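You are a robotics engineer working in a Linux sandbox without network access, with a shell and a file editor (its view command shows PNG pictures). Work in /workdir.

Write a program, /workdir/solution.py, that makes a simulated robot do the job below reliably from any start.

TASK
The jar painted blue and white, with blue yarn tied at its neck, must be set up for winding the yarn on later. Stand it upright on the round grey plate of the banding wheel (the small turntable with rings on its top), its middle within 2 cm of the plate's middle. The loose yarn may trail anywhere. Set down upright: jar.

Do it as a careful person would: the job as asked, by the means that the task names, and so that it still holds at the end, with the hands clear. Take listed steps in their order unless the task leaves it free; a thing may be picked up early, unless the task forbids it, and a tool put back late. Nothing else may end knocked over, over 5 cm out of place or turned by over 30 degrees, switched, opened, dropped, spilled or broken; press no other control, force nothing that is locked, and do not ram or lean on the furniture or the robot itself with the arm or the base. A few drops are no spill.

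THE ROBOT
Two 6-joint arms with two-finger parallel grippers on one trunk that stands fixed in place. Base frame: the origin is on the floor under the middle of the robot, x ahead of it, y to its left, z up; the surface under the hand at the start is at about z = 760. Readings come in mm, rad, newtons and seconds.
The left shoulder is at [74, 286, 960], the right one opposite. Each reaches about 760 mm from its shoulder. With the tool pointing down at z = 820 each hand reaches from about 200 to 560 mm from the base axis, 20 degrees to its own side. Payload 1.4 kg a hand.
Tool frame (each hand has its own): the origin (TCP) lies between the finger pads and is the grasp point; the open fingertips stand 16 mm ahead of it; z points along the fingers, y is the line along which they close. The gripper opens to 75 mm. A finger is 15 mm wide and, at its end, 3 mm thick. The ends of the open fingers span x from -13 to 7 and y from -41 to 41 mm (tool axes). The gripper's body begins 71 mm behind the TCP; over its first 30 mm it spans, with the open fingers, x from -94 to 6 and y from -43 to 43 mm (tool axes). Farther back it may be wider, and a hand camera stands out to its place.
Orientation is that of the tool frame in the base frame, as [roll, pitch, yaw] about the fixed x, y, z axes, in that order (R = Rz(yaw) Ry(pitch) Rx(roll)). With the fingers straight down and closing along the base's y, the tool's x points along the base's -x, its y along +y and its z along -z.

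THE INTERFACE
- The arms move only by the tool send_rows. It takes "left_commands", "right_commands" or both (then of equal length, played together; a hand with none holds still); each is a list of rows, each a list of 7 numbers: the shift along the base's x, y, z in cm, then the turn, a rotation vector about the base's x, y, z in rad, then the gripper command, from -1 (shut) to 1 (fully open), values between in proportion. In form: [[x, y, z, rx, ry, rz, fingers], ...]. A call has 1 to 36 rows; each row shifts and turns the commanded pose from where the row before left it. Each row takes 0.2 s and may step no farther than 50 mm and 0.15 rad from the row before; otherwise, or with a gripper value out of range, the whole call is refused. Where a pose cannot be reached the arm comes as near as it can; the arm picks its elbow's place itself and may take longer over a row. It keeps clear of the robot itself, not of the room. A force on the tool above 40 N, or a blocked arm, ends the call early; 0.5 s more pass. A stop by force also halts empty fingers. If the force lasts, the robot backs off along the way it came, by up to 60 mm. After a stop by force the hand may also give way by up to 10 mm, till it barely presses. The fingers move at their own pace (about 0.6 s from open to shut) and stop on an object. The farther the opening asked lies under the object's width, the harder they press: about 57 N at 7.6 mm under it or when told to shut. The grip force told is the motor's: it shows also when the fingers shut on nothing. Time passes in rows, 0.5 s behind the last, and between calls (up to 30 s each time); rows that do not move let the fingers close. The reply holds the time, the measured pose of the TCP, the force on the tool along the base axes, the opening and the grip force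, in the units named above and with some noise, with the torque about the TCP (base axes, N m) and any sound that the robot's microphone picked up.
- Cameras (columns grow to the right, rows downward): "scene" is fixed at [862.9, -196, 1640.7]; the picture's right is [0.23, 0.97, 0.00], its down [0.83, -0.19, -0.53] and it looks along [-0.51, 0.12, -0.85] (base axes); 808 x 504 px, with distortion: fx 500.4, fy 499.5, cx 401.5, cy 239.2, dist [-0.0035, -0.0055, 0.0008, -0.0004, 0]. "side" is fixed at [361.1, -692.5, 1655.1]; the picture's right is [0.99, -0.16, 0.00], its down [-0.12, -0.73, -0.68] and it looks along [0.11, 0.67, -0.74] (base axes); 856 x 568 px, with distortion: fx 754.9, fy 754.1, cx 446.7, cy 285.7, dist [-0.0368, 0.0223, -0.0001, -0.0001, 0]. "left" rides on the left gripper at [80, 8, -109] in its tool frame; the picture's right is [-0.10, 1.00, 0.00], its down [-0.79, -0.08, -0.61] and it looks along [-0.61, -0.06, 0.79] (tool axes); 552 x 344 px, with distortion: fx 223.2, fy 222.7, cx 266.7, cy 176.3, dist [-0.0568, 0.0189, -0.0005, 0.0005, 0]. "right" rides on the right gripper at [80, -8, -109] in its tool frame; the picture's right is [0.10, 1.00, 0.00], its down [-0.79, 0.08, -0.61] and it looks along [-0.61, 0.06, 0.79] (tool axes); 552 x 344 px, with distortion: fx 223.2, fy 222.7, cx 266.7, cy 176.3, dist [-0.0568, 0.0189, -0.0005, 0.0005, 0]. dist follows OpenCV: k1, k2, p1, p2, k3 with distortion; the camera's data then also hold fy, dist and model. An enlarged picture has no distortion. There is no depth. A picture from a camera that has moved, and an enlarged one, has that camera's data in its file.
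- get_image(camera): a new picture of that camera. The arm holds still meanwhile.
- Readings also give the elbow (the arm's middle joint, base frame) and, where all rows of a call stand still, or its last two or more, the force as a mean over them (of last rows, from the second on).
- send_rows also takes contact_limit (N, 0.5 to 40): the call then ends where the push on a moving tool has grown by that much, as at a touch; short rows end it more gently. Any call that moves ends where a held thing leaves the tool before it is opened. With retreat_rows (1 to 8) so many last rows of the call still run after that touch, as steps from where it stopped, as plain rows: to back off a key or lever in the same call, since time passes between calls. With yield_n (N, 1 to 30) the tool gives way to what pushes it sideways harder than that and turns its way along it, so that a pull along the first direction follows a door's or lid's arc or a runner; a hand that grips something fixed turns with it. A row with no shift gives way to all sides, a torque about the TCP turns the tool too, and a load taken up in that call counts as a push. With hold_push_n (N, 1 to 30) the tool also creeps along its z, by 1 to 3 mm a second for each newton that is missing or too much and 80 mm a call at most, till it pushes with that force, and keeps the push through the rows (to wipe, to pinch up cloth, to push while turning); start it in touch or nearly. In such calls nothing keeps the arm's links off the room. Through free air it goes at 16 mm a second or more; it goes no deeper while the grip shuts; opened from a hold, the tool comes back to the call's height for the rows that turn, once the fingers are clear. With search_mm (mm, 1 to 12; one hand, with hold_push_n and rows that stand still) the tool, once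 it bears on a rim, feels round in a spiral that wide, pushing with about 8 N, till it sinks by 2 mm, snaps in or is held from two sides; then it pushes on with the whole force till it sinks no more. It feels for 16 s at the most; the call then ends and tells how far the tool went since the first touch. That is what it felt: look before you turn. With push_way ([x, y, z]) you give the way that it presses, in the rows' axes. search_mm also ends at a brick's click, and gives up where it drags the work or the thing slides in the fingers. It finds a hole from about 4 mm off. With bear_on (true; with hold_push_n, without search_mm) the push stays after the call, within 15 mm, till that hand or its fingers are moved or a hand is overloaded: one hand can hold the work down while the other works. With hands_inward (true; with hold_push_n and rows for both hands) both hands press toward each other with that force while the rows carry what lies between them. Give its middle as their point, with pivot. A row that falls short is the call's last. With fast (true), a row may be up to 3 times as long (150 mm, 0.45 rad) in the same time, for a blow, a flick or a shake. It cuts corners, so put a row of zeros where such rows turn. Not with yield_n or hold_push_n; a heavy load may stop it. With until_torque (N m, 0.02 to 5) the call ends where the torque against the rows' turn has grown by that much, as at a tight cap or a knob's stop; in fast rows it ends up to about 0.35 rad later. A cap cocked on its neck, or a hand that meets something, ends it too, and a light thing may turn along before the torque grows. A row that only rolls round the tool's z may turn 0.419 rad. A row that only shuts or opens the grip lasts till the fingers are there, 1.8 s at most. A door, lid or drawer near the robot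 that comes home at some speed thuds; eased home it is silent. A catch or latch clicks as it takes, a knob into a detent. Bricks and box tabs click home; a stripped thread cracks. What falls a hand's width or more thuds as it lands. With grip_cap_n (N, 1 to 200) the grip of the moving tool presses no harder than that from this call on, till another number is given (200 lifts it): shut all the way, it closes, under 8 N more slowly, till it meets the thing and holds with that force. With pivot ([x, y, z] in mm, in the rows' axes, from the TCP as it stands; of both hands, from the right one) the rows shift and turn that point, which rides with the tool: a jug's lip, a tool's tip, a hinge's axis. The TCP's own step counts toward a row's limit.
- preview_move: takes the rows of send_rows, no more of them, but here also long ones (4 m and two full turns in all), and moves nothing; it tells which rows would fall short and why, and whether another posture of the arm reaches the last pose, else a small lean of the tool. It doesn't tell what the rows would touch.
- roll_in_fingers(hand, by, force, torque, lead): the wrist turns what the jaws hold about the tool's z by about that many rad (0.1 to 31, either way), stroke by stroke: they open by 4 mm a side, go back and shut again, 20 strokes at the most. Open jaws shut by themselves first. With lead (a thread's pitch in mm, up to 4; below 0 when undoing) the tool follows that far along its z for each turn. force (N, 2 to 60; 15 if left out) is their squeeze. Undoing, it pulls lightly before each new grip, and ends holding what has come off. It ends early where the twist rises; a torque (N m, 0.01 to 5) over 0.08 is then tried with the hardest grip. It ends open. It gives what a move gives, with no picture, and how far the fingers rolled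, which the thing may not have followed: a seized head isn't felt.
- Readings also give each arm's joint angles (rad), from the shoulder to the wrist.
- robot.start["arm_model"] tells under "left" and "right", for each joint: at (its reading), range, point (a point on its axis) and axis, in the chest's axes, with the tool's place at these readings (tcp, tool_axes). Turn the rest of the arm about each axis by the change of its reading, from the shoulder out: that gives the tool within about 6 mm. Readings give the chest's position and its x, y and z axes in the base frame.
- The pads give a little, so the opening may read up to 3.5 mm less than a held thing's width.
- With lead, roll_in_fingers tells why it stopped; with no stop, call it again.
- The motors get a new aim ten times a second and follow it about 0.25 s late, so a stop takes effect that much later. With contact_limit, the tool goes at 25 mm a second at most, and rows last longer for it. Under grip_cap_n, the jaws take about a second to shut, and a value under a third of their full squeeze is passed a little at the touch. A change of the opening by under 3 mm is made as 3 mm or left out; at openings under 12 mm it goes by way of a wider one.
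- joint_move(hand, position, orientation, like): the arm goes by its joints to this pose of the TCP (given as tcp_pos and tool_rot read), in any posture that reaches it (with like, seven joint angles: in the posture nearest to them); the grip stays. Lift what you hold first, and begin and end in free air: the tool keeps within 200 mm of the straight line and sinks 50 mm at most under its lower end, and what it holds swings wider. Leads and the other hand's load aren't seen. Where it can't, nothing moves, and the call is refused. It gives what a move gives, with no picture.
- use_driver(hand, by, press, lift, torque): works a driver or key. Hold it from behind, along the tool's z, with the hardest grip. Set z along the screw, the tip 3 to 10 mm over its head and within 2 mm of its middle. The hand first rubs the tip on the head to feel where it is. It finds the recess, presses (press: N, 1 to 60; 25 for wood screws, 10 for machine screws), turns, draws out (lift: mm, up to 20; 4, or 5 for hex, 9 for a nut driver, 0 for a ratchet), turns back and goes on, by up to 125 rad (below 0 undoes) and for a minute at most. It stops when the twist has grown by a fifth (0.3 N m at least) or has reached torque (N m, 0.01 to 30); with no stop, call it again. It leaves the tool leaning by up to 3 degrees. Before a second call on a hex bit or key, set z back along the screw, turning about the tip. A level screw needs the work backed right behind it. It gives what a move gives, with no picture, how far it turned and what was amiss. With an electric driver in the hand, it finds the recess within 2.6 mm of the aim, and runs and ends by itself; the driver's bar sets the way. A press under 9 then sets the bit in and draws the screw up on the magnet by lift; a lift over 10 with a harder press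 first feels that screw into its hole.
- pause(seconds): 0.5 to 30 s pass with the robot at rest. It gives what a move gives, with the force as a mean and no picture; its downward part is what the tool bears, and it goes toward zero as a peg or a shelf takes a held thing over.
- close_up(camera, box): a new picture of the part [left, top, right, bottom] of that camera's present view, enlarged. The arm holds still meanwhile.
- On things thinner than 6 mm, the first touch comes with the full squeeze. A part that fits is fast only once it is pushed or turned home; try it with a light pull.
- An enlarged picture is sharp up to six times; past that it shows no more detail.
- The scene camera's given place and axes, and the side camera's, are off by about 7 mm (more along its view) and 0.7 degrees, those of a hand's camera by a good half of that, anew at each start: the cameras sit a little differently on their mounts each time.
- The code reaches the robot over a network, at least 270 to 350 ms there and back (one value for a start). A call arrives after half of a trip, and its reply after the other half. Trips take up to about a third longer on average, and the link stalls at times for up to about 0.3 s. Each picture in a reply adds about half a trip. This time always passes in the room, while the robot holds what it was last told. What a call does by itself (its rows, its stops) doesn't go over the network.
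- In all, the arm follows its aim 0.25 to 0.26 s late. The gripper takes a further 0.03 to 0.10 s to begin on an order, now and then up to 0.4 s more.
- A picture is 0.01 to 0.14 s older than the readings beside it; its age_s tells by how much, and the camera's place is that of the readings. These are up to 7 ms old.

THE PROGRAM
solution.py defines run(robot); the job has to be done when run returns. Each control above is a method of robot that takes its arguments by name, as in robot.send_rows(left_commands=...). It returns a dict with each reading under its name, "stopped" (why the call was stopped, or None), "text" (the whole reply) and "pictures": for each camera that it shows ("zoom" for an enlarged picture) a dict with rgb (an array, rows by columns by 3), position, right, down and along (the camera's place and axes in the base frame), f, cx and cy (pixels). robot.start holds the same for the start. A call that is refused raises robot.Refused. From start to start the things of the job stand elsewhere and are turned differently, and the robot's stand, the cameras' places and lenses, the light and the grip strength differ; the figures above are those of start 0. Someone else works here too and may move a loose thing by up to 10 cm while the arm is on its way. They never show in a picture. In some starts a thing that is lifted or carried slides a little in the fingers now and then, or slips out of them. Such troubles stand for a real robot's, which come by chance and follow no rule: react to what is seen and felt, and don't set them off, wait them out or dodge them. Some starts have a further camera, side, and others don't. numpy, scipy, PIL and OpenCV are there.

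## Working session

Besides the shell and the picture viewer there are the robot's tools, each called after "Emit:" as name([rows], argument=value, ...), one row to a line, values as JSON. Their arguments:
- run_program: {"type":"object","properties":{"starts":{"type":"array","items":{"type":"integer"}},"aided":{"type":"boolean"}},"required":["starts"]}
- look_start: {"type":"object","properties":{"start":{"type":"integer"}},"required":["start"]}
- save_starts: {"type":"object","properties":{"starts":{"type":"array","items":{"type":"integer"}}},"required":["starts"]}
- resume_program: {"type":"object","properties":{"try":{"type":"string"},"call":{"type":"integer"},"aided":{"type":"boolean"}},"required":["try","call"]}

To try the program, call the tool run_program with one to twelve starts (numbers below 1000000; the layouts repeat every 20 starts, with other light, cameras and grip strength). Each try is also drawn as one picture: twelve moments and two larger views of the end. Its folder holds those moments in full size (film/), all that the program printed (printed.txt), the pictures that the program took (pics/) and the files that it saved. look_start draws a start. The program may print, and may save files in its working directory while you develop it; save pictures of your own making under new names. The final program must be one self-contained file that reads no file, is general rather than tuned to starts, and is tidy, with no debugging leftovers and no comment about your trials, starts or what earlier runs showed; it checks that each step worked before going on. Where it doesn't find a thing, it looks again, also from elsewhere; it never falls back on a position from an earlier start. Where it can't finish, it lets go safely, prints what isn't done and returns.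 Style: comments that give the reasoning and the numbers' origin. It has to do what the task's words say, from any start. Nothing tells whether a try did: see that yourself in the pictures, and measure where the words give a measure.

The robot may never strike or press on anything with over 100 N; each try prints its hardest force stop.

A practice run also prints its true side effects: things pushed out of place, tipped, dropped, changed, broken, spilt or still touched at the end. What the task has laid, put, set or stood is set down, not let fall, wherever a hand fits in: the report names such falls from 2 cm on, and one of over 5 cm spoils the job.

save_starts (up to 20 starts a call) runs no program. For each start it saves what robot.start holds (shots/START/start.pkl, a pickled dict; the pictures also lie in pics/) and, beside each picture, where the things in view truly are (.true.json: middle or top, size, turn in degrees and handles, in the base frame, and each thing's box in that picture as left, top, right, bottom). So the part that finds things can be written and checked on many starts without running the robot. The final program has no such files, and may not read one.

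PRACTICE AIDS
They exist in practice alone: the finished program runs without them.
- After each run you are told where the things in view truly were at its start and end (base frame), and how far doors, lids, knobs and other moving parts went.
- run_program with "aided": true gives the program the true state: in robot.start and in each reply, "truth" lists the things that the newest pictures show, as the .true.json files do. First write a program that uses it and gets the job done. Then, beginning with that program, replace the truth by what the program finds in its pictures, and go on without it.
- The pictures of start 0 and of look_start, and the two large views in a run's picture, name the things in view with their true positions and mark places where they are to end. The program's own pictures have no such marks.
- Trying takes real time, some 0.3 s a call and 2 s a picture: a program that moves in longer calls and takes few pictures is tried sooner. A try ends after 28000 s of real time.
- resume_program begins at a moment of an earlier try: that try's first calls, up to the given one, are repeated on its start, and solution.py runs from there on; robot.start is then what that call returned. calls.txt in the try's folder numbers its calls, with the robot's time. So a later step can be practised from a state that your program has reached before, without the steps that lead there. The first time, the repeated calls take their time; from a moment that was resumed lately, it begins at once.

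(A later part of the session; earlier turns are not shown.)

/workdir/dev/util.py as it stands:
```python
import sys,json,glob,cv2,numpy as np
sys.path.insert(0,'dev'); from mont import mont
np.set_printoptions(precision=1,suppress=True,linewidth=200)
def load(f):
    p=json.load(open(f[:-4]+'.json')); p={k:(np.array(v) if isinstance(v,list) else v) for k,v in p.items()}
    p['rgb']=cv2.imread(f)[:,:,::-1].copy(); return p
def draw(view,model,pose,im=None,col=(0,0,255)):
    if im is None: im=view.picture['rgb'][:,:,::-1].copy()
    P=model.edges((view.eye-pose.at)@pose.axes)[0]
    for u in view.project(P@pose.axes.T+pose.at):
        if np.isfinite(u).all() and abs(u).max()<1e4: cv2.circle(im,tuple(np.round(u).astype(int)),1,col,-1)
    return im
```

Emit:
run_program(starts=[20,21,22,23,24,25,26,27,28,29,30,31])

```text
start 20: the program ran to its end; ended at 216 s after 133 calls; force stops 0; side effects: none; picture: runs/021_start20/film.png
truly, at the start (base frame, mm): leaf-patterned jar middle [714.0, -220.0, 827.0], turned -69.0 degrees; banding wheel top [410.0, 14.0, 820.0], turned -135.0 degrees; glue gun switch middle [220.0, -685.0, 854.0], slid to 0.0 (shut 0.0, open 13.0); pearl flower middle [217.0, -497.0, 762.0], turned -84.0 degrees; pearl flower middle [244.0, -498.0, 762.0], turned -16.0 degrees; pearl flower middle [231.0, -511.0, 762.0], turned 1.0 degrees; pearl flower middle [243.0, -472.0, 762.0], turned -118.0 degrees; pearl flower middle [204.0, -510.0, 762.0], turned -67.0 degrees; pearl flower middle [257.0, -486.0, 762.0], turned -33.0 degrees; pearl flower middle [219.0, -524.0, 762.0], turned 18.0 degrees; pearl flower middle [258.0, -513.0, 762.0], turned 69.0 degrees; pearl flower middle [245.0, -525.0, 762.0],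 turned 86.0 degrees; backing card middle [244.0, -498.0, 760.0], turned -135.0 degrees; pearl flower middle [233.0, -538.0, 762.0], turned 103.0 degrees; pearl flower middle [255.0, -459.0, 762.0], turned -135.0 degrees; pearl flower middle [269.0, -473.0, 762.0], turned -50.0 degrees
truly, at the end (base frame, mm): leaf-patterned jar middle [411.0, 18.0, 888.0], turned 45.0 degrees; banding wheel top [410.0, 14.0, 820.0], turned -139.0 degrees; pearl flower middle [243.0, -472.0, 762.0], turned -118.0 degrees; pearl flower middle [255.0, -459.0, 762.0], turned -135.0 degrees; pearl flower middle [257.0, -486.0, 762.0], turned -33.0 degrees; pearl flower middle [230.0, -484.0, 762.0], turned -101.0 degrees; pearl flower middle [269.0, -473.0, 762.0], turned -50.0 degrees; pearl flower middle [244.0, -498.0, 762.0], turned -16.0 degrees; pearl flower middle [271.0, -500.0, 762.0], turned 52.0 degrees; pearl flower middle [217.0, -497.0, 762.0], turned -84.0 degrees; pearl flower middle [284.0, -487.0, 762.0], turned 35.0 degrees; backing card middle [244.0, -498.0, 760.0], turned -135.0 degrees; pearl flower middle [231.0, -511.0, 762.0], turned 1.0 degrees; pearl flower middle [258.0, -513.0, 762.0], turned 69.0 degrees; pearl flower middle [245.0, -525.0, 762.0], turned 86.0 degrees; pearl flower middle [204.0, -510.0, 762.0], turned -67.0 degrees
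truly, parts that move: glue gun switch slides from 0 (shut) to 13 (open) mm: 0 at the start, 0 to 0 on the way, 0 at the end; banding wheel head turns from 0 (shut) to 360 (open) degrees: -0 at the start, -6.5 to -0 on the way, -3.6 at the end; white tea light button slides from 0 (shut) to 2 (open) mm: -0 at the start, -0 to -0 on the way, -0 at the end; yellow tea light button slides from 0 (shut) to 2 (open) mm: -0 at the start, -0 to -0 on the way, -0 at the end; pink tea light button slides from 0 (shut) to 2 (open) mm: -0 at the start, -0 to -0 on the way, -0 at the end; hot-melt rod in the glue gun slides from 0 (shut) to 46 (open) mm: 0 at the start, 0 to 0 on the way, 0 at the end; glue gun trigger turns from 0 (shut) to 22 (open) degrees: -0 at the start, -0 to -0 on the way, -0 at the end
Done: the jar stands 4 mm from the plate's middle.

start 21: the program ran to its end; ended at 243 s after 140 calls; force stops 0; side effects: none; picture: runs/021_start21/film.png
truly, at the start (base frame, mm): leaf-patterned jar middle [763.0, -89.0, 827.0], turned 55.0 degrees; banding wheel top [516.0, 191.0, 820.0], turned -135.0 degrees; banding wheel head middle [516.0, 191.0, 814.0], turned to -0.0 degrees (shut 0.0, open 360.0); pearl flower middle [361.0, -282.0, 762.0], turned -135.0 degrees; pearl flower middle [349.0, -295.0, 762.0], turned -118.0 degrees; banding wheel middle [516.0, 191.0, 781.0], turned -135.0 degrees; pearl flower middle [336.0, -308.0, 762.0], turned -101.0 degrees; pearl flower middle [323.0, -320.0, 762.0], turned -84.0 degrees; pearl flower middle [376.0, -296.0, 762.0], turned -50.0 degrees; pearl flower middle [363.0, -309.0, 762.0], turned -33.0 degrees; pearl flower middle [310.0, -333.0, 762.0], turned -67.0 degrees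; wooden heart middle [247.0, -339.0, 762.0], turned -135.0 degrees; pearl flower middle [350.0, -322.0, 762.0], turned -16.0 degrees; backing card middle [350.0, -322.0, 760.0], turned -135.0 degrees; pearl flower middle [337.0, -334.0, 762.0], turned 1.0 degrees; pearl flower middle [390.0, -310.0, 762.0], turned 35.0 degrees
truly, at the end (base frame, mm): leaf-patterned jar middle [517.0, 192.0, 888.0], turned 46.0 degrees; banding wheel top [516.0, 191.0, 820.0], turned -135.0 degrees; glue gun switch middle [326.0, -508.0, 854.0], slid to 0.0 (shut 0.0, open 13.0); hot-melt rod in the glue gun middle [355.0, -558.0, 856.0], slid to 0.0 (shut 0.0, open 46.0); glue gun middle [323.0, -504.0, 808.0], turned 120.0 degrees; glue gun trigger middle [328.0, -511.0, 793.0], turned to -0.0 degrees (shut 0.0, open 22.0); wooden heart middle [176.0, -410.0, 762.0], turned -85.0 degrees; wooden star middle [214.0, -379.0, 762.0], turned -110.0 degrees; wooden star middle [145.0, -450.0, 762.0], turned -60.0 degrees; wooden heart middle [247.0, -339.0, 762.0], turned -135.0 degrees; pearl flower middle [339.0, -361.0, 762.0], turned 103.0 degrees; pearl flower middle [325.0, -347.0, 762.0], turned 18.0 degrees; pearl flower middle [310.0, -333.0, 762.0], turned -67.0 degrees; glitter foam strip middle [390.0, -418.0, 761.0], turned -132.0 degrees; pearl flower middle [337.0, -334.0, 762.0], turned 1.0 degrees; pearl flower middle [323.0, -320.0, 762.0], turned -84.0 degrees
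truly, parts that move: banding wheel head turns from 0 (shut) to 360 (open) degrees: -0 at the start, -0 to 1.3 on the way, 0.3 at the end; yellow tea light button slides from 0 (shut) to 2 (open) mm: -0 at the start, -0 to -0 on the way, -0 at the end; white tea light button slides from 0 (shut) to 2 (open) mm: -0 at the start, -0 to -0 on the way, -0 at the end; pink tea light button slides from 0 (shut) to 2 (open) mm: -0 at the start, -0 to -0 on the way, -0 at the end; glue gun trigger turns from 0 (shut) to 22 (open) degrees: -0 at the start, -0 to -0 on the way, -0 at the end; glue gun switch slides from 0 (shut) to 13 (open) mm: 0 at the start, 0 to 0 on the way, 0 at the end; hot-melt rod in the glue gun slides from 0 (shut) to 46 (open) mm: 0 at the start, 0 to 0 on the way, 0 at the end
Done: the jar stands 1 mm from the plate's middle.

start 22: the program ran to its end; ended at 130 s after 82 calls; force stops 0; side effects: none; picture: runs/021_start22/film.png
truly, at the start (base frame, mm): leaf-patterned jar middle [764.0, 189.0, 827.0], turned 8.0 degrees; banding wheel top [587.0, -120.0, 820.0], turned -45.0 degrees; square glass jar middle [332.0, 467.0, 822.0], turned -45.0 degrees; paint brush middle [287.0, 564.0, 765.0], turned 43.0 degrees; paint brush middle [262.0, 597.0, 765.0], turned 45.0 degrees; paint brush middle [237.0, 631.0, 765.0], turned 47.0 degrees; rinsing glass middle [449.0, 584.0, 815.0], turned -45.0 degrees; wooden plaque middle [385.0, 725.0, 766.0], turned -41.0 degrees; banding wheel head middle [587.0, -120.0, 814.0], turned to -0.0 degrees (shut 0.0, open 360.0); square glass jar middle [594.0, 559.0, 822.0], turned -45.0 degrees; banding wheel middle [587.0, -120.0, 781.0], turned -45.0 degrees; old label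 middle [620.0, 533.0, 809.0], turned 45.0 degrees; brush pot middle [447.0, 801.0, 807.0], turned -45.0 degrees
truly, at the end (base frame, mm): leaf-patterned jar middle [588.0, -123.0, 888.0], turned -39.0 degrees; banding wheel top [587.0, -120.0, 820.0], turned -43.0 degrees; square glass jar middle [332.0, 467.0, 822.0], turned -45.0 degrees; paint brush middle [287.0, 564.0, 765.0], turned 43.0 degrees; paint brush middle [262.0, 597.0, 765.0], turned 45.0 degrees; paint brush middle [237.0, 631.0, 765.0], turned 47.0 degrees; rinsing glass middle [449.0, 584.0, 815.0], turned -45.0 degrees; wooden plaque middle [385.0, 725.0, 766.0], turned -41.0 degrees; square glass jar middle [594.0, 559.0, 822.0], turned -45.0 degrees; old label middle [620.0, 533.0, 809.0], turned 45.0 degrees; brush pot middle [447.0, 801.0, 807.0], turned -45.0 degrees
truly, parts that move: banding wheel head turns from 0 (shut) to 360 (open) degrees: -0 at the start, -0 to 1.8 on the way, 1.8 at the end; white tea light button slides from 0 (shut) to 2 (open) mm: -0 at the start, -0 to -0 on the way, -0 at the end; pink tea light button slides from 0 (shut) to 2 (open) mm: -0 at the start, -0 to -0 on the way, -0 at the end; yellow tea light button slides from 0 (shut) to 2 (open) mm: -0 at the start, -0 to -0 on the way, -0 at the end
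Done: the jar stands 3 mm from the plate's middle.

start 23: the program ran to its end; ended at 229 s after 134 calls; force stops 0; side effects: none; picture: runs/021_start23/film.png
truly, at the start (base frame, mm): leaf-patterned jar middle [692.0, 161.0, 827.0], turned -78.0 degrees; banding wheel top [516.0, -120.0, 820.0], turned -45.0 degrees; square glass jar middle [261.0, 467.0, 822.0], turned -45.0 degrees; rinsing glass middle [378.0, 584.0, 815.0], turned -45.0 degrees; paint brush middle [216.0, 564.0, 765.0], turned 43.0 degrees; paint brush middle [192.0, 597.0, 765.0], turned 45.0 degrees; paint brush middle [166.0, 631.0, 765.0], turned 47.0 degrees; banding wheel head middle [516.0, -120.0, 814.0], turned to -0.0 degrees (shut 0.0, open 360.0); square glass jar middle [523.0, 559.0, 822.0], turned -45.0 degrees; banding wheel middle [516.0, -120.0, 781.0], turned -45.0 degrees; old label middle [549.0, 533.0, 809.0], turned 45.0 degrees; wooden plaque middle [314.0, 725.0, 766.0], turned -41.0 degrees; blue paint pot lid middle [608.0, 460.0, 818.0], turned -35.0 degrees; brush pot middle [376.0, 801.0, 807.0], turned -45.0 degrees; blue paint pot middle [608.0, 460.0, 790.0], turned -35.0 degrees; length of yarn middle [560.0, 253.0, 767.0]
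truly, at the end (base frame, mm): leaf-patterned jar middle [514.0, -121.0, 888.0], turned -40.0 degrees; banding wheel top [516.0, -120.0, 820.0], turned -50.0 degrees; square glass jar middle [261.0, 467.0, 822.0], turned -45.0 degrees; rinsing glass middle [378.0, 584.0, 815.0], turned -45.0 degrees; paint brush middle [216.0, 564.0, 765.0], turned 43.0 degrees; paint brush middle [192.0, 597.0, 765.0], turned 45.0 degrees; paint brush middle [166.0, 631.0, 765.0], turned 47.0 degrees; square glass jar middle [523.0, 559.0, 822.0], turned -45.0 degrees; wooden plaque middle [314.0, 725.0, 766.0], turned -41.0 degrees; old label middle [549.0, 533.0, 809.0], turned 45.0 degrees; blue paint pot lid middle [608.0, 460.0, 818.0], turned -35.0 degrees; brush pot middle [376.0, 801.0, 807.0], turned -45.0 degrees; blue paint pot middle [608.0, 460.0, 790.0], turned -35.0 degrees
truly, parts that move: banding wheel head turns from 0 (shut) to 360 (open) degrees: -0 at the start, -4.9 to 1.4 on the way, -4.9 at the end; white tea light button slides from 0 (shut) to 2 (open) mm: -0 at the start, -0 to -0 on the way, -0 at the end; pink tea light button slides from 0 (shut) to 2 (open) mm: -0 at the start, -0 to -0 on the way, -0 at the end; yellow tea light button slides from 0 (shut) to 2 (open) mm: -0 at the start, -0 to -0 on the way, -0 at the end
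Done: the jar stands 3 mm from the plate's middle.

start 24: the program ran to its end; ended at 235 s after 140 calls; force stops 0; side effects: none; picture: runs/021_start24/film.png
truly, at the start (base frame, mm): leaf-patterned jar middle [709.0, -54.0, 827.0], turned -89.0 degrees; banding wheel top [445.0, 50.0, 820.0], turned -135.0 degrees; glue gun switch middle [255.0, -650.0, 854.0], slid to 0.0 (shut 0.0, open 13.0); pearl flower middle [253.0, -462.0, 762.0], turned -84.0 degrees; pearl flower middle [265.0, -449.0, 762.0], turned -101.0 degrees; pearl flower middle [267.0, -476.0, 762.0], turned 1.0 degrees; pearl flower middle [279.0, -463.0, 762.0], turned -16.0 degrees; pearl flower middle [240.0, -474.0, 762.0], turned -67.0 degrees; pearl flower middle [254.0, -489.0, 762.0], turned 18.0 degrees; pearl flower middle [278.0, -436.0, 762.0], turned -118.0 degrees; pearl flower middle [292.0, -450.0, 762.0], turned -33.0 degrees; pearl flower middle [281.0, -490.0, 762.0], turned 86.0 degrees; pearl flower middle [294.0, -477.0, 762.0], turned 69.0 degrees; backing card middle [279.0, -463.0, 760.0], turned -135.0 degrees; pearl flower middle [268.0, -503.0, 762.0], turned 103.0 degrees; pearl flower middle [291.0, -424.0, 762.0], turned -135.0 degrees
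truly, at the end (base frame, mm): leaf-patterned jar middle [445.0, 53.0, 888.0], turned -140.0 degrees; glue gun switch middle [255.0, -650.0, 854.0], slid to 0.0 (shut 0.0, open 13.0); pearl flower middle [240.0, -474.0, 762.0], turned -67.0 degrees; pearl flower middle [253.0, -462.0, 762.0], turned -84.0 degrees; pearl flower middle [254.0, -489.0, 762.0], turned 18.0 degrees; pearl flower middle [267.0, -476.0, 762.0], turned 1.0 degrees; pearl flower middle [265.0, -449.0, 762.0], turned -101.0 degrees; pearl flower middle [279.0, -463.0, 762.0], turned -16.0 degrees; pearl flower middle [268.0, -503.0, 762.0], turned 103.0 degrees; pearl flower middle [281.0, -490.0, 762.0], turned 86.0 degrees; backing card middle [279.0, -463.0, 760.0], turned -135.0 degrees; pearl flower middle [278.0, -436.0, 762.0], turned -118.0 degrees; pearl flower middle [292.0, -450.0, 762.0], turned -33.0 degrees; pearl flower middle [291.0, -424.0, 762.0], turned -135.0 degrees; wooden heart middle [176.0, -480.0, 762.0], turned -135.0 degrees; glue gun middle [253.0, -645.0, 808.0], turned 120.0 degrees
truly, parts that move: glue gun switch slides from 0 (shut) to 13 (open) mm: 0 at the start, 0 to 0 on the way, 0 at the end; banding wheel head turns from 0 (shut) to 360 (open) degrees: -0 at the start, -0 to 0.7 on the way, 0.6 at the end; white tea light button slides from 0 (shut) to 2 (open) mm: -0 at the start, -0 to -0 on the way, -0 at the end; hot-melt rod in the glue gun slides from 0 (shut) to 46 (open) mm: 0 at the start, 0 to 0 on the way, 0 at the end; glue gun trigger turns from 0 (shut) to 22 (open) degrees: -0 at the start, -0 to -0 on the way, -0 at the end; leaf punch lever turns from 0 (shut) to 14 (open) degrees: -0 at the start, -0 to -0 on the way, -0 at the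 end; hair dryer switch slides from 0 (shut) to 14 (open) mm: 0 at the start, 0 to 0 on the way, 0 at the end; yellow tea light button slides from 0 (shut) to 2 (open) mm: -0 at the start, -0 to -0 on the way, -0 at the end
Done: the jar stands 2 mm from the plate's middle.

start 25: the program ran to its end; ended at 274 s after 142 calls; force stops 0; side effects: none; picture: runs/021_start25/film.png
truly, at the start (base frame, mm): leaf-patterned jar middle [539.0, -60.0, 827.0], turned 77.0 degrees; banding wheel top [445.0, 49.0, 820.0], turned -135.0 degrees; banding wheel head middle [445.0, 49.0, 814.0], turned to -0.0 degrees (shut 0.0, open 360.0); banding wheel middle [445.0, 49.0, 781.0], turned -135.0 degrees; pearl flower middle [291.0, -424.0, 762.0], turned -135.0 degrees; pearl flower middle [278.0, -436.0, 762.0], turned -118.0 degrees; pearl flower middle [305.0, -438.0, 762.0], turned -50.0 degrees; pearl flower middle [265.0, -449.0, 762.0], turned -101.0 degrees; pearl flower middle [292.0, -450.0, 762.0], turned -33.0 degrees; pearl flower middle [319.0, -452.0, 762.0], turned 35.0 degrees; pearl flower middle [252.0, -462.0, 762.0], turned -84.0 degrees; pearl flower middle [279.0, -463.0, 762.0], turned -16.0 degrees; backing card middle [279.0, -463.0, 760.0], turned -135.0 degrees; pearl flower middle [306.0, -465.0, 762.0], turned 52.0 degrees; pearl flower middle [240.0, -474.0, 762.0], turned -67.0 degrees; pearl flower middle [267.0, -476.0, 762.0], turned 1.0 degrees
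truly, at the end (base frame, mm): leaf-patterned jar middle [444.0, 54.0, 888.0], turned 50.0 degrees; banding wheel top [445.0, 49.0, 820.0], turned -134.0 degrees; glue gun switch middle [255.0, -650.0, 854.0], slid to 0.0 (shut 0.0, open 13.0); pearl flower middle [252.0, -462.0, 762.0], turned -84.0 degrees; pearl flower middle [240.0, -474.0, 762.0], turned -67.0 degrees; pearl flower middle [267.0, -476.0, 762.0], turned 1.0 degrees; pearl flower middle [254.0, -489.0, 762.0], turned 18.0 degrees; pearl flower middle [265.0, -449.0, 762.0], turned -101.0 degrees; pearl flower middle [279.0, -463.0, 762.0], turned -16.0 degrees; pearl flower middle [281.0, -490.0, 762.0], turned 86.0 degrees; pearl flower middle [268.0, -503.0, 762.0], turned 103.0 degrees; backing card middle [279.0, -463.0, 760.0], turned -135.0 degrees; pearl flower middle [293.0, -477.0, 762.0], turned 69.0 degrees; pearl flower middle [278.0, -436.0, 762.0], turned -118.0 degrees; pearl flower middle [292.0, -450.0, 762.0], turned -33.0 degrees; pearl flower middle [306.0, -465.0, 762.0], turned 52.0 degrees
truly, parts that move: banding wheel head turns from 0 (shut) to 360 (open) degrees: -0 at the start, -3.6 to 0.6 on the way, 0.6 at the end; glue gun switch slides from 0 (shut) to 13 (open) mm: 0 at the start, 0 to 0 on the way, 0 at the end
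Setback: the jar is no longer where it was seen.
Setback: the jar is no longer where it was seen.
Setback: the jar is no longer where it was seen.
Done: the jar stands 11 mm from the plate's middle.

start 26: the program ran to its end; ended at 131 s after 84 calls; force stops 0; side effects: none; picture: runs/021_start26/film.png
truly, at the start (base frame, mm): leaf-patterned jar middle [672.0, 13.0, 827.0], turned 16.0 degrees; banding wheel top [481.0, 85.0, 820.0], turned -135.0 degrees; glue gun switch middle [291.0, -614.0, 854.0], slid to 0.0 (shut 0.0, open 13.0); pearl flower middle [289.0, -453.0, 762.0], turned 18.0 degrees; pearl flower middle [288.0, -426.0, 762.0], turned -84.0 degrees; pearl flower middle [302.0, -440.0, 762.0], turned 1.0 degrees; pearl flower middle [303.0, -467.0, 762.0], turned 103.0 degrees; pearl flower middle [316.0, -455.0, 762.0], turned 86.0 degrees; pearl flower middle [301.0, -414.0, 762.0], turned -101.0 degrees; pearl flower middle [315.0, -428.0, 762.0], turned -16.0 degrees; backing card middle [315.0, -428.0, 760.0], turned -135.0 degrees; wooden heart middle [212.0, -445.0, 762.0], turned -135.0 degrees; pearl flower middle [313.0, -401.0, 762.0], turned -118.0 degrees; glue gun middle [288.0, -610.0, 808.0], turned 120.0 degrees; hot-melt rod in the glue gun middle [319.0, -664.0, 856.0], slid to 0.0 (shut 0.0, open 46.0); wooden star middle [179.0, -485.0, 762.0], turned -110.0 degrees
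truly, at the end (base frame, mm): leaf-patterned jar middle [482.0, 88.0, 888.0], turned 36.0 degrees; banding wheel top [481.0, 85.0, 820.0], turned -134.0 degrees; glue gun switch middle [291.0, -614.0, 854.0], slid to 0.0 (shut 0.0, open 13.0); glue gun middle [288.0, -610.0, 808.0], turned 120.0 degrees; hot-melt rod in the glue gun middle [319.0, -664.0, 856.0], slid to 0.0 (shut 0.0, open 46.0); wooden heart middle [212.0, -445.0, 762.0], turned -135.0 degrees; pearl flower middle [275.0, -439.0, 762.0], turned -67.0 degrees; pearl flower middle [289.0, -453.0, 762.0], turned 18.0 degrees; pearl flower middle [303.0, -467.0, 762.0], turned 103.0 degrees; pearl flower middle [288.0, -426.0, 762.0], turned -84.0 degrees; wooden star middle [179.0, -485.0, 762.0], turned -110.0 degrees; pearl flower middle [301.0, -414.0, 762.0], turned -101.0 degrees; pearl flower middle [315.0, -428.0, 762.0], turned -16.0 degrees; glue gun trigger middle [292.0, -617.0, 793.0], turned to -0.0 degrees (shut 0.0, open 22.0); backing card middle [315.0, -428.0, 760.0], turned -135.0 degrees; wooden heart middle [141.0, -516.0, 762.0], turned -85.0 degrees
truly, parts that move: glue gun switch slides from 0 (shut) to 13 (open) mm: 0 at the start, 0 to 0 on the way, 0 at the end; hot-melt rod in the glue gun slides from 0 (shut) to 46 (open) mm: 0 at the start, 0 to 0 on the way, 0 at the end; banding wheel head turns from 0 (shut) to 360 (open) degrees: -0 at the start, -0 to 1.9 on the way, 1.2 at the end; glue gun trigger turns from 0 (shut) to 22 (open) degrees: -0 at the start, -0 to -0 on the way, -0 at the end
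Done: the jar stands 3 mm from the plate's middle.

start 27: the program ran to its end; ended at 134 s after 82 calls; force stops 0; side effects: none; picture: runs/021_start27/film.png
truly, at the start (base frame, mm): leaf-patterned jar middle [753.0, -118.0, 827.0], turned 62.0 degrees; banding wheel top [481.0, 85.0, 820.0], turned -135.0 degrees; glue gun switch middle [291.0, -614.0, 854.0], slid to 0.0 (shut 0.0, open 13.0); pearl flower middle [275.0, -439.0, 762.0], turned -67.0 degrees; pearl flower middle [289.0, -453.0, 762.0], turned 18.0 degrees; pearl flower middle [288.0, -426.0, 762.0], turned -84.0 degrees; pearl flower middle [303.0, -467.0, 762.0], turned 103.0 degrees; pearl flower middle [302.0, -440.0, 762.0], turned 1.0 degrees; wooden heart middle [212.0, -445.0, 762.0], turned -135.0 degrees; pearl flower middle [316.0, -455.0, 762.0], turned 86.0 degrees; pearl flower middle [301.0, -414.0, 762.0], turned -101.0 degrees; pearl flower middle [315.0, -428.0, 762.0], turned -16.0 degrees; glue gun middle [288.0, -610.0, 808.0], turned 120.0 degrees; backing card middle [315.0, -428.0, 760.0], turned -135.0 degrees; pearl flower middle [329.0, -442.0, 762.0], turned 69.0 degrees; hot-melt rod in the glue gun middle [319.0, -664.0, 856.0], slid to 0.0 (shut 0.0, open 46.0)
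truly, at the end (base frame, mm): leaf-patterned jar middle [480.0, 88.0, 888.0], turned 57.0 degrees; banding wheel top [481.0, 85.0, 820.0], turned -133.0 degrees; glue gun switch middle [291.0, -614.0, 854.0], slid to 0.0 (shut 0.0, open 13.0); pearl flower middle [275.0, -439.0, 762.0], turned -67.0 degrees; pearl flower middle [289.0, -453.0, 762.0], turned 18.0 degrees; wooden heart middle [212.0, -445.0, 762.0], turned -135.0 degrees; pearl flower middle [288.0, -426.0, 762.0], turned -84.0 degrees; pearl flower middle [303.0, -467.0, 762.0], turned 103.0 degrees; pearl flower middle [302.0, -440.0, 762.0], turned 1.0 degrees; glue gun middle [288.0, -610.0, 808.0], turned 120.0 degrees; pearl flower middle [316.0, -455.0, 762.0], turned 86.0 degrees; pearl flower middle [301.0, -414.0, 762.0], turned -101.0 degrees; pearl flower middle [315.0, -428.0, 762.0], turned -16.0 degrees; wooden star middle [179.0, -485.0, 762.0], turned -110.0 degrees; hot-melt rod in the glue gun middle [319.0, -664.0, 856.0], slid to 0.0 (shut 0.0, open 46.0); backing card middle [315.0, -428.0, 760.0], turned -135.0 degrees
truly, parts that move: glue gun switch slides from 0 (shut) to 13 (open) mm: 0 at the start, 0 to 0 on the way, 0 at the end; hot-melt rod in the glue gun slides from 0 (shut) to 46 (open) mm: 0 at the start, 0 to 0 on the way, 0 at the end; banding wheel head turns from 0 (shut) to 360 (open) degrees: -0 at the start, -0.2 to 1.5 on the way, 1.5 at the end; yellow tea light button slides from 0 (shut) to 2 (open) mm: -0 at the start, -0 to -0 on the way, -0 at the end; white tea light button slides from 0 (shut) to 2 (open) mm: -0 at the start, -0 to -0 on the way, -0 at the end; pink tea light button slides from 0 (shut) to 2 (open) mm: -0 at the start, -0 to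 -0 on the way, -0 at the end
Done: the jar stands 4 mm from the plate's middle.

start 28: the program ran to its end; ended at 126 s after 82 calls; force stops 0; side effects: none; picture: runs/021_start28/film.png
truly, at the start (base frame, mm): leaf-patterned jar middle [599.0, -159.0, 827.0], turned -170.0 degrees; banding wheel top [445.0, -21.0, 820.0], turned -135.0 degrees; banding wheel head middle [445.0, -21.0, 814.0], turned to -0.0 degrees (shut 0.0, open 360.0); banding wheel middle [445.0, -21.0, 781.0], turned -135.0 degrees; pearl flower middle [291.0, -494.0, 762.0], turned -135.0 degrees; pearl flower middle [305.0, -508.0, 762.0], turned -50.0 degrees; pearl flower middle [278.0, -507.0, 762.0], turned -118.0 degrees; pearl flower middle [292.0, -521.0, 762.0], turned -33.0 degrees; pearl flower middle [319.0, -523.0, 762.0], turned 35.0 degrees; pearl flower middle [265.0, -520.0, 762.0], turned -101.0 degrees; pearl flower middle [306.0, -535.0, 762.0], turned 52.0 degrees; pearl flower middle [279.0, -534.0, 762.0], turned -16.0 degrees; backing card middle [279.0, -534.0, 760.0], turned -135.0 degrees; pearl flower middle [252.0, -532.0, 762.0], turned -84.0 degrees; pearl flower middle [293.0, -548.0, 762.0], turned 69.0 degrees; pearl flower middle [267.0, -547.0, 762.0], turned 1.0 degrees
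truly, at the end (base frame, mm): leaf-patterned jar middle [446.0, -17.0, 888.0], turned -145.0 degrees; banding wheel top [445.0, -21.0, 820.0], turned -133.0 degrees; pearl flower middle [278.0, -507.0, 762.0], turned -118.0 degrees; pearl flower middle [265.0, -520.0, 762.0], turned -101.0 degrees; pearl flower middle [291.0, -494.0, 762.0], turned -135.0 degrees; pearl flower middle [252.0, -532.0, 762.0], turned -84.0 degrees; pearl flower middle [292.0, -521.0, 762.0], turned -33.0 degrees; pearl flower middle [279.0, -534.0, 762.0], turned -16.0 degrees; pearl flower middle [240.0, -545.0, 762.0], turned -67.0 degrees; pearl flower middle [305.0, -508.0, 762.0], turned -50.0 degrees; pearl flower middle [267.0, -547.0, 762.0], turned 1.0 degrees; backing card middle [279.0, -534.0, 760.0], turned -135.0 degrees; pearl flower middle [254.0, -559.0, 762.0], turned 18.0 degrees; pearl flower middle [306.0, -535.0, 762.0], turned 52.0 degrees; pearl flower middle [293.0, -548.0, 762.0], turned 69.0 degrees; pearl flower middle [319.0, -523.0, 762.0], turned 35.0 degrees
truly, parts that move: banding wheel head turns from 0 (shut) to 360 (open) degrees: -0 at the start, -3.4 to 2 on the way, 2 at the end
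Done: the jar stands 4 mm from the plate's middle.

start 29: the program ran to its end; ended at 124 s after 82 calls; force stops 0; side effects: none; picture: runs/021_start29/film.png
truly, at the start (base frame, mm): leaf-patterned jar middle [622.0, -56.0, 827.0], turned -149.0 degrees; banding wheel top [445.0, 50.0, 820.0], turned -135.0 degrees; glue gun switch middle [255.0, -650.0, 854.0], slid to 0.0 (shut 0.0, open 13.0); pearl flower middle [253.0, -462.0, 762.0], turned -84.0 degrees; pearl flower middle [267.0, -476.0, 762.0], turned 1.0 degrees; pearl flower middle [265.0, -449.0, 762.0], turned -101.0 degrees; pearl flower middle [279.0, -463.0, 762.0], turned -16.0 degrees; pearl flower middle [240.0, -474.0, 762.0], turned -67.0 degrees; pearl flower middle [254.0, -489.0, 762.0], turned 18.0 degrees; pearl flower middle [278.0, -436.0, 762.0], turned -118.0 degrees; pearl flower middle [281.0, -490.0, 762.0], turned 86.0 degrees; pearl flower middle [292.0, -450.0, 762.0], turned -33.0 degrees; pearl flower middle [294.0, -477.0, 762.0], turned 69.0 degrees; backing card middle [279.0, -463.0, 760.0], turned -135.0 degrees; pearl flower middle [268.0, -503.0, 762.0], turned 103.0 degrees; pearl flower middle [306.0, -465.0, 762.0], turned 52.0 degrees
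truly, at the end (base frame, mm): leaf-patterned jar middle [444.0, 52.0, 888.0], turned -137.0 degrees; banding wheel top [445.0, 50.0, 820.0], turned -133.0 degrees; glue gun switch middle [255.0, -650.0, 854.0], slid to 0.0 (shut 0.0, open 13.0); pearl flower middle [240.0, -474.0, 762.0], turned -67.0 degrees; pearl flower middle [253.0, -462.0, 762.0], turned -84.0 degrees; pearl flower middle [254.0, -489.0, 762.0], turned 18.0 degrees; pearl flower middle [267.0, -476.0, 762.0], turned 1.0 degrees; pearl flower middle [265.0, -449.0, 762.0], turned -101.0 degrees; pearl flower middle [279.0, -463.0, 762.0], turned -16.0 degrees; pearl flower middle [268.0, -503.0, 762.0], turned 103.0 degrees; pearl flower middle [281.0, -490.0, 762.0], turned 86.0 degrees; pearl flower middle [278.0, -436.0, 762.0], turned -118.0 degrees; backing card middle [279.0, -463.0, 760.0], turned -135.0 degrees; pearl flower middle [294.0, -477.0, 762.0], turned 69.0 degrees; pearl flower middle [292.0, -450.0, 762.0], turned -33.0 degrees; pearl flower middle [306.0, -465.0, 762.0], turned 52.0 degrees
truly, parts that move: glue gun switch slides from 0 (shut) to 13 (open) mm: 0 at the start, 0 to 0 on the way, 0 at the end; banding wheel head turns from 0 (shut) to 360 (open) degrees: -0 at the start, -2.7 to 2.4 on the way, 2.4 at the end; white tea light button slides from 0 (shut) to 2 (open) mm: -0 at the start, -0 to -0 on the way, -0 at the end
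Done: the jar stands 3 mm from the plate's middle.

start 30: the program ran to its end; ended at 235 s after 135 calls; force stops 0; side effects: none; picture: runs/021_start30/film.png
truly, at the start (base frame, mm): leaf-patterned jar middle [714.0, -106.0, 827.0], turned -88.0 degrees; banding wheel top [445.0, 50.0, 820.0], turned -135.0 degrees; banding wheel head middle [445.0, 50.0, 814.0], turned to -0.0 degrees (shut 0.0, open 360.0); banding wheel middle [445.0, 50.0, 781.0], turned -135.0 degrees; pearl flower middle [291.0, -424.0, 762.0], turned -135.0 degrees; pearl flower middle [278.0, -436.0, 762.0], turned -118.0 degrees; length of yarn middle [550.0, -144.0, 768.0]; pearl flower middle [305.0, -438.0, 762.0], turned -50.0 degrees; pearl flower middle [265.0, -449.0, 762.0], turned -101.0 degrees; pearl flower middle [292.0, -450.0, 762.0], turned -33.0 degrees; pearl flower middle [319.0, -452.0, 762.0], turned 35.0 degrees; pearl flower middle [279.0, -463.0, 762.0], turned -16.0 degrees; pearl flower middle [253.0, -462.0, 762.0], turned -84.0 degrees; backing card middle [279.0, -463.0, 760.0], turned -135.0 degrees; pearl flower middle [306.0, -465.0, 762.0], turned 52.0 degrees; pearl flower middle [267.0, -476.0, 762.0], turned 1.0 degrees
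truly, at the end (base frame, mm): leaf-patterned jar middle [444.0, 53.0, 888.0], turned -135.0 degrees; banding wheel top [445.0, 50.0, 820.0], turned -137.0 degrees; glue gun switch middle [255.0, -650.0, 854.0], slid to 0.0 (shut 0.0, open 13.0); pearl flower middle [253.0, -462.0, 762.0], turned -84.0 degrees; pearl flower middle [240.0, -474.0, 762.0], turned -67.0 degrees; pearl flower middle [267.0, -476.0, 762.0], turned 1.0 degrees; pearl flower middle [265.0, -449.0, 762.0], turned -101.0 degrees; pearl flower middle [254.0, -489.0, 762.0], turned 18.0 degrees; pearl flower middle [279.0, -463.0, 762.0], turned -16.0 degrees; pearl flower middle [281.0, -490.0, 762.0], turned 86.0 degrees; pearl flower middle [278.0, -436.0, 762.0], turned -118.0 degrees; pearl flower middle [268.0, -503.0, 762.0], turned 103.0 degrees; backing card middle [279.0, -463.0, 760.0], turned -135.0 degrees; pearl flower middle [292.0, -450.0, 762.0], turned -33.0 degrees; pearl flower middle [294.0, -477.0, 762.0], turned 69.0 degrees; pearl flower middle [306.0, -465.0, 762.0], turned 52.0 degrees
truly, parts that move: banding wheel head turns from 0 (shut) to 360 (open) degrees: -0 at the start, -5.7 to -0 on the way, -2.3 at the end; white tea light button slides from 0 (shut) to 2 (open) mm: -0 at the start, -0 to -0 on the way, -0 at the end; yellow tea light button slides from 0 (shut) to 2 (open) mm: -0 at the start, -0 to -0 on the way, -0 at the end; pink tea light button slides from 0 (shut) to 2 (open) mm: -0 at the start, -0 to -0 on the way, -0 at the end; glue gun switch slides from 0 (shut) to 13 (open) mm: 0 at the start, 0 to 0 on the way, 0 at the end
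Done: the jar stands 5 mm from the plate's middle.

start 31: the program ran to its end; ended at 127 s after 82 calls; force stops 0; side effects: none; picture: runs/021_start31/film.png
truly, at the start (base frame, mm): leaf-patterned jar middle [656.0, -58.0, 827.0], turned 42.0 degrees; banding wheel top [410.0, 14.0, 820.0], turned -135.0 degrees; pearl flower middle [255.0, -459.0, 762.0], turned -135.0 degrees; pearl flower middle [243.0, -472.0, 762.0], turned -118.0 degrees; pearl flower middle [269.0, -473.0, 762.0], turned -50.0 degrees; pearl flower middle [257.0, -486.0, 762.0], turned -33.0 degrees; pearl flower middle [230.0, -484.0, 762.0], turned -101.0 degrees; pearl flower middle [244.0, -498.0, 762.0], turned -16.0 degrees; pearl flower middle [284.0, -487.0, 762.0], turned 35.0 degrees; pearl flower middle [271.0, -500.0, 762.0], turned 52.0 degrees; pearl flower middle [258.0, -513.0, 762.0], turned 69.0 degrees; backing card middle [244.0, -498.0, 760.0], turned -135.0 degrees; pearl flower middle [217.0, -497.0, 762.0], turned -84.0 degrees; pearl flower middle [231.0, -511.0, 762.0], turned 1.0 degrees; pearl flower middle [245.0, -525.0, 762.0], turned 86.0 degrees; pearl flower middle [204.0, -510.0, 762.0], turned -67.0 degrees
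truly, at the end (base frame, mm): leaf-patterned jar middle [413.0, 17.0, 888.0], turned 43.0 degrees; banding wheel top [410.0, 14.0, 820.0], turned -136.0 degrees; pearl flower middle [243.0, -472.0, 762.0], turned -118.0 degrees; pearl flower middle [255.0, -459.0, 762.0], turned -135.0 degrees; pearl flower middle [257.0, -486.0, 762.0], turned -33.0 degrees; pearl flower middle [269.0, -473.0, 762.0], turned -50.0 degrees; pearl flower middle [230.0, -484.0, 762.0], turned -101.0 degrees; pearl flower middle [244.0, -498.0, 762.0], turned -16.0 degrees; pearl flower middle [284.0, -487.0, 762.0], turned 35.0 degrees; pearl flower middle [217.0, -497.0, 762.0], turned -84.0 degrees; backing card middle [244.0, -498.0, 760.0], turned -135.0 degrees; pearl flower middle [258.0, -513.0, 762.0], turned 69.0 degrees; pearl flower middle [231.0, -511.0, 762.0], turned 1.0 degrees; pearl flower middle [245.0, -525.0, 762.0], turned 86.0 degrees; pearl flower middle [204.0, -510.0, 762.0], turned -67.0 degrees; pearl flower middle [219.0, -524.0, 762.0], turned 18.0 degrees
truly, parts that move: banding wheel head turns from 0 (shut) to 360 (open) degrees: -0 at the start, -1.3 to -0 on the way, -1.3 at the end; white tea light button slides from 0 (shut) to 2 (open) mm: -0 at the start, -0 to -0 on the way, -0 at the end; glue gun switch slides from 0 (shut) to 13 (open) mm: 0 at the start, 0 to 0 on the way, 0 at the end; hot-melt rod in the glue gun slides from 0 (shut) to 46 (open) mm: 0 at the start, 0 to 0 on the way, 0 at the end; glue gun trigger turns from 0 (shut) to 22 (open) degrees: -0 at the start, -0 to -0 on the way, -0 at the end
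Done: the jar stands 3 mm from the plate's middle.
```

```bash
cd /workdir; for d in runs/021_*; do echo $d $(ls $d/pics/000_*png | wc -l); done; grep -v ' carry \| sink ' runs/021_start25/trace.txt | cut -c1-190
```

```text
runs/021_start20 4
runs/021_start21 4
runs/021_start22 4
runs/021_start23 4
runs/021_start24 4
runs/021_start25 4
runs/021_start26 4
runs/021_start27 4
runs/021_start28 4
runs/021_start29 4
runs/021_start30 4
runs/021_start31 4
  0.0 plate scene <[433.6  56.5 823.5] t[0.4 0.1] s0.86> <[434.6  56.4 823.7] t[0.3 0.2] s0.91> 
  0.0 plate side <[452.7  53.5 816.8] t[-0.1  0. ] s0.95> <[453.2  53.9 814.9] t[-0.1  0.1] s0.96> 
  0.0 survey <[524.3 -52.6 758.6] t[ 0.6 -0.1] s0.62> <[434.6  56.4 823.7] t[0.3 0.2] s0.91> <[546.7 -56.6 761.4] t[-0.8  0.1] s0.55> <[453.2  53.9 814.9] t[-0.1  0.1] s0.96> 
  0.0 sided -169.1 
 19.8 far <[540.  -66.7 755. ] t[1.8 0.8] s0.71> [ 2.1 -1.1 -2.3] 0.8 
 19.8 sided 176.3 
 19.8 plan right 116.0 55.0 41.9 None 
 28.0 approach 90 <[537.7 -61.4 751.6] t[1.4 1.5] s0.67> [-96.   -5.5  58.6] yaw 9 
 31.9 approach 45 <[536.6 -58.3 753.6] t[1.3 1.8] s0.54> [-50.6  -2.3  41.7] yaw 10 
 35.3 approach 18 <[535.7 -57.7 754.6] t[1.2 2. ] s0.44> [-18.2  -1.7  35.5] yaw 11 
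 37.9 approach 3 <[535.  -56.7 754.7] t[1.7 2.2] s0.38> [-4.9 -0.3 30.1] yaw 10 
Setback: the jar is no longer where it was seen.
 52.4 plate scene <[434.   56.3 823.8] t[0.6 0.1] s0.57> <[434.9  56.1 824.2] t[0.4 0.2] s0.92> 
 52.4 plate side <[452.7  53.4 817.7] t[-0.   0.1] s0.95> <[453.2  53.9 814.9] t[-0.1  0.1] s0.97> 
 52.4 survey <[524.1 -52.6 758.6] t[ 0.8 -0.1] s0.61> <[434.9  56.1 824.2] t[0.4 0.2] s0.92> <[544.9 -55.3 760.8] t[ 0.1 -0.5] s0.53> <[453.2  53.9 814.9] t[-0.1  0.1] s0.97> 
 52.4 sided 146.4 
 66.4 far <[539.1 -65.3 755.4] t[1.5 0.8] s0.73> [ 2.3 -1.3 -2.9] 0.8 
 66.4 sided -154.4 
 66.4 plan right 116.0 55.0 42.0 None 
 74.6 approach 90 <[537.9 -61.9 752.1] t[1.4 1.5] s0.72> [-90.3  -2.5  57.4] yaw 9 
 78.3 approach 45 <[536.7 -58.6 753.9] t[1.3 1.6] s0.52> [-52.2  -1.7  42.2] yaw 8 
 81.6 approach 18 <[535.6 -57.5 755.2] t[1.4 1.3] s0.40> [-17.8  -2.4  35.1] yaw 10 
 84.3 approach 3 <[535.3 -56.6 755.1] t[1.3 1.6] s0.38> [-4.  -1.1 28.5] yaw 10 
Setback: the jar is no longer where it was seen.
 99.0 plate scene <[434.2  56.2 824. ] t[0.6 0.1] s0.56> <[434.5  56.3 823.6] t[0.4 0.1] s0.92> 
 99.0 plate side <[452.7  53.4 817.9] t[-0.   0.1] s0.95> <[453.2  53.9 815.1] t[-0.2  0.2] s0.96> 
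 99.0 survey <[524.4 -52.7 759.1] t[ 0.8 -0.2] s0.61> <[434.9  56.1 824.2] t[0.4 0.2] s0.92> <[545.  -55.6 760.9] t[ 0.1 -0.3] s0.53> <[453.2  53.9 814.9] t[-0.1  0.1] s0.97> 
 99.0 sided -142.4 
113.0 far <[538.9 -65.4 755.2] t[1.7 0.9] s0.73> [ 2.3 -1.3 -2.9] 0.8 
113.0 sided 151.0 
113.0 plan right 116.0 55.0 42.3 None 
121.1 approach 90 <[537.9 -62.5 751.7] t[1.5 1.5] s0.60> [-94.1  -3.   58.4] yaw 8 
125.1 approach 45 <[536.3 -58.7 754.4] t[1.6 1.3] s0.52> [-49.9  -0.8  43. ] yaw 8 
128.5 approach 18 <[535.6 -57.6 755.1] t[1.3 1.6] s0.45> [-18.9  -4.1  34.8] yaw 10 
131.1 approach 3 <[535.2 -57.  755.2] t[1.2 1.7] s0.38> [-4.  -0.6 28.1] yaw 10 
Setback: the jar is no longer where it was seen.
145.7 plate scene <[434.1  56.3 823.9] t[0.6 0. ] s0.57> <[434.8  56.3 824. ] t[0.4 0.3] s0.90> 
145.7 plate side <[452.7  53.4 817.7] t[-0.  0.] s0.94> <[453.2  53.9 815.2] t[-0.1  0.1] s0.97> 
145.7 survey <[524.1 -52.5 758.6] t[ 0.8 -0.1] s0.61> <[434.9  56.1 824.2] t[0.4 0.2] s0.92> <[546.3 -56.6 760.8] t[-0.6  0.2] s0.53> <[453.2  53.9 814.9] t[-0.1  0.1] s0.97> 
145.7 sided -156.6 
159.6 far <[538.6 -65.5 755.2] t[1.7 0.8] s0.70> [ 2.3 -1.3 -2.9] 0.8 
159.6 sided 164.3 
159.6 plan right 116.0 55.0 42.3 None 
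167.7 approach 90 <[537.9 -62.1 752. ] t[1.5 1.5] s0.65> [-92.3  -3.3  56.4] yaw 8 
171.4 approach 45 <[536.1 -58.9 754.1] t[1.2 1.4] s0.50> [-47.6  -3.8  43.6] yaw 9 
174.7 approach 18 <[535.7 -57.6 754.8] t[1.4 1.3] s0.45> [-20.6   0.3  33.7] yaw 9 
177.3 approach 3 <[535.  -55.6 754.9] t[1.9 1.4] s0.44> [-5.   1.1 30.3] yaw 9 
188.2 look <[534.5 -58.1 756.1] t[1.4 1.2] s0.47> [ 3.6 -0.8 -1.1] 71.8 
188.2 plate scene <[433.5  56.7 823.2] t[0.5 0. ] s0.44> <[434.5  56.3 823.6] t[0.3 0.1] s0.78> 
188.2 way scene <[526.2 -54.4 764.1] t[0.8 0.2] s0.33> [-91.3 110.5  60.1] 
188.2 plate side <[452.7  53.4 817.6] t[-0.   0.1] s0.92> <[453.2  53.9 814.7] t[-0.2  0.1] s0.95> 
188.2 way side <[542.4 -58.  756. ] t[0.7 1.6] s0.21> [-89.2 111.9  58.8] 
200.6 look <[538.1 -63.2 768.9] t[1.5 1.5] s0.51> [ 3.2 -1.  -1.3] 71.8 
208.4 plate scene <[434.1  56.2 823.8] t[ 0.5 -0.1] s0.40> <[434.7  56.1 824.1] t[0.5 0.2] s0.70> 
208.4 way scene <[544.2 -87.1 792.3] t[1.8 3. ] s0.47> [-109.3  143.3   31.9] 
208.4 plate side <[452.7  53.4 817.8] t[-0.  0.] s0.94> <[453.3  53.9 814.8] t[-0.1 -0. ] s0.97> 
208.4 way side <[558.6 -85.6 785.4] t[1.9 1.8] s0.23> [-105.3  139.5   29.5] 
208.4 look <[553.7 -88.3 785.6] t[1.4 2.9] s0.57> [ 4.2 -1.  -1.4] 71.8 
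215.8 look <[555.9 -85.1 843. ] t[-0.5  0.2] s0.63> [ 4.  -1.1 -1.1] 71.8 
219.9 look <[450.6  50.2 849.9] t[-0.8 -0.7] s0.62> [ 3.3 -1.5 -1.3] 71.8 
219.9 plate scene <[434.4  56.1 824.4] t[0.5 0.1] s0.50> <[434.1  56.5 823.4] t[0.3 0.2] s0.53> 
219.9 way scene <[442.   51.1 853.8] t[-0.1 -0.8] s0.46> [ -7.    5.  -29.6] 
219.9 plate side <[452.5  53.1 819. ] t[0. 0.] s0.33> <[453.4  53.6 816.4] t[-0.   0.2] s0.37> 
219.9 way side <[460.6  47.8 849.9] t[-2.3 -0.6] s0.22> [ -7.3   6.1 -35.1] 
253.9 look <[444.4  55.6 854.2] t[-0.6 -0.1] s0.12> [ 3.3 -1.4  5.8] 74.9 
268.1 plate scene <[433.6  56.5 823.5] t[ 0.7 -0.1] s0.38> <[434.2  56.5 823.3] t[0.3 0.1] s0.40> 
268.1 plate side <[452.6  53.6 817.2] t[-0.1  0.1] s0.53> <[453.4  54.  815. ] t[-0.1  0.1] s0.60> 
268.1 survey <[432.5  60.1 821.4] t[0.3 0. ] s0.46> <[434.9  56.1 824.2] t[0.4 0.2] s0.92> <[441.8  54.9 813.8] t[3.7 1. ] s0.49> <[453.3  53.9 814.8] t[-0.1 -0. ] s0.97> 
268.1 sided 51.6 
Done: the jar stands 11 mm from the plate's middle.
```

View /workdir/runs/021_start25/film.png

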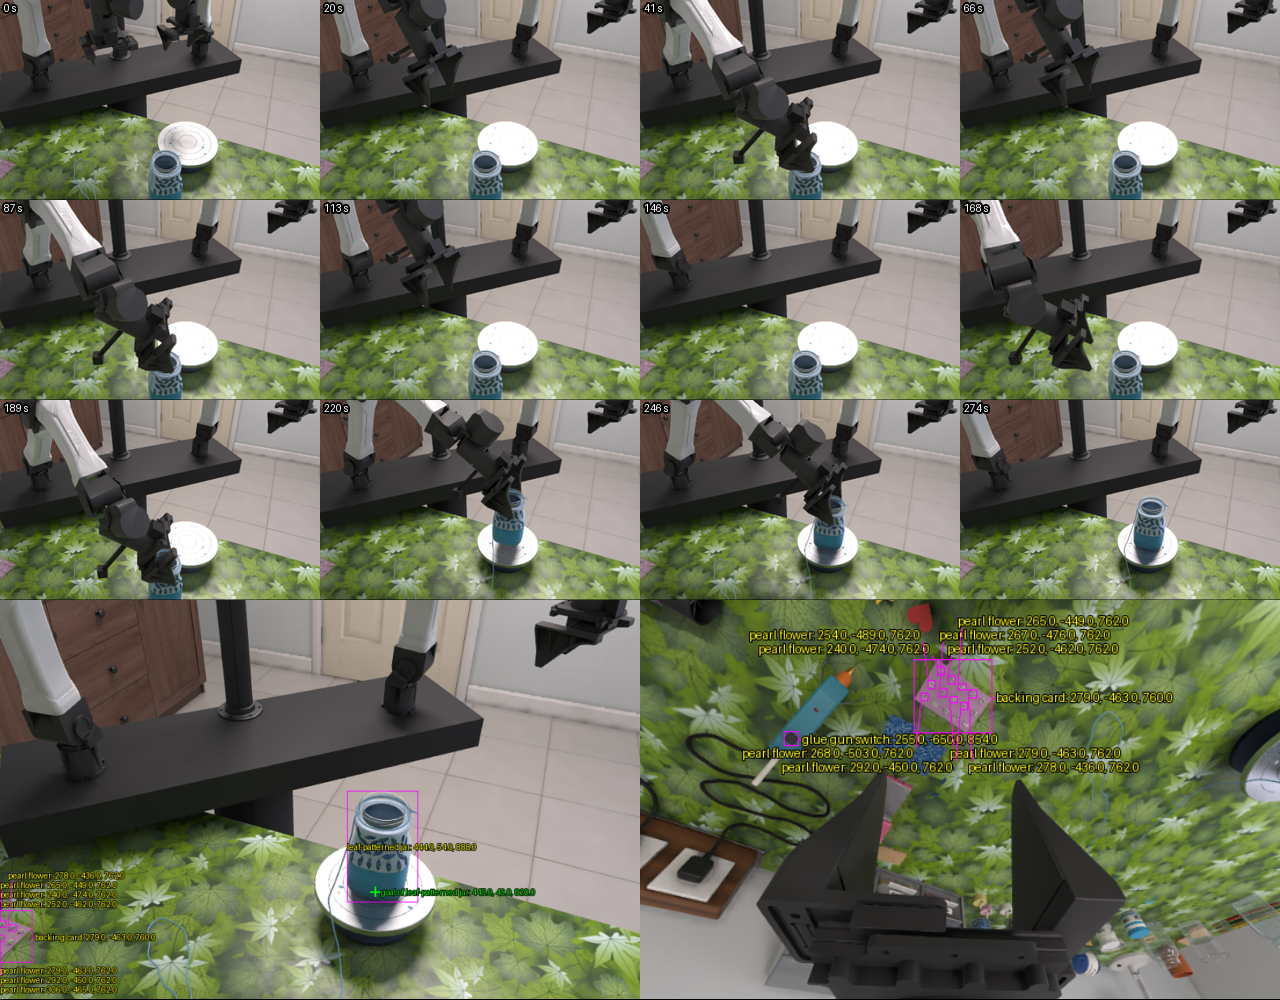

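```bash
cd /workdir; cat dev/showlog.py; cat dev/mont.py; ls runs/021_start25/pics | grep png | tail -12 | tr '\n' ' '; python dev/showlog.py "0,1,2,3,4,19" 021_start25
```

```text
from util import *; from p1 import *; import pickle
ims=[]
sel=[int(x) for x in sys.argv[1].split(',')]
for r in sys.argv[2:]:
    L=pickle.load(open(f'runs/{r}/log.pkl','rb'))
    for k in sel:
        if k>=len(L): ims.append(np.zeros((344,552,3),np.uint8)); continue
        pic,eye,a0,A0,a,A,sup,tcp,TA=L[k]; v=View(pic,eye-pic['position'])
        im=draw(v,JAR,Pose(a,A))[::-1,::-1].copy(); cv2.putText(im,f'{r} {k} {sup:.2f}',(5,18),0,0.6,(0,255,255),2); ims.append(im)
cv2.imwrite('dev/m1.png',mont(ims,len(sel),min(552,1950//len(sel))))
import sys, cv2, numpy as np
def mont(ims, cols, w=None):
    if w: ims=[cv2.resize(i,(w,int(i.shape[0]*w/i.shape[1])),interpolation=cv2.INTER_AREA if w<i.shape[1] else cv2.INTER_CUBIC) for i in ims]
    H=max(i.shape[0] for i in ims); W=max(i.shape[1] for i in ims)
    rows=(len(ims)+cols-1)//cols
    out=np.zeros((rows*H,cols*W,3),np.uint8)
    for k,i in enumerate(ims):
        out[k//cols*H:k//cols*H+i.shape[0],k%cols*W:k%cols*W+i.shape[1]]=i
    return out
if __name__=='__main__':
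    out,cols,w=sys.argv[1],int(sys.argv[2]),int(sys.argv[3])
    ims=[]
    for f in sys.argv[4:]:
        im=cv2.imread(f)
        if im is None: continue
        cv2.putText(im,f[-32:],(5,18),0,0.55,(0,0,255),2)
        ims.append(im)
    cv2.imwrite(out,mont(ims,cols,w or None))
133_zoom.png 134_zoom.png 135_side.png 136_zoom.png 137_zoom.png 157_zoom.png 162_scene.png 163_zoom.png 164_zoom.png 165_side.png 166_zoom.png 167_zoom.png 
```

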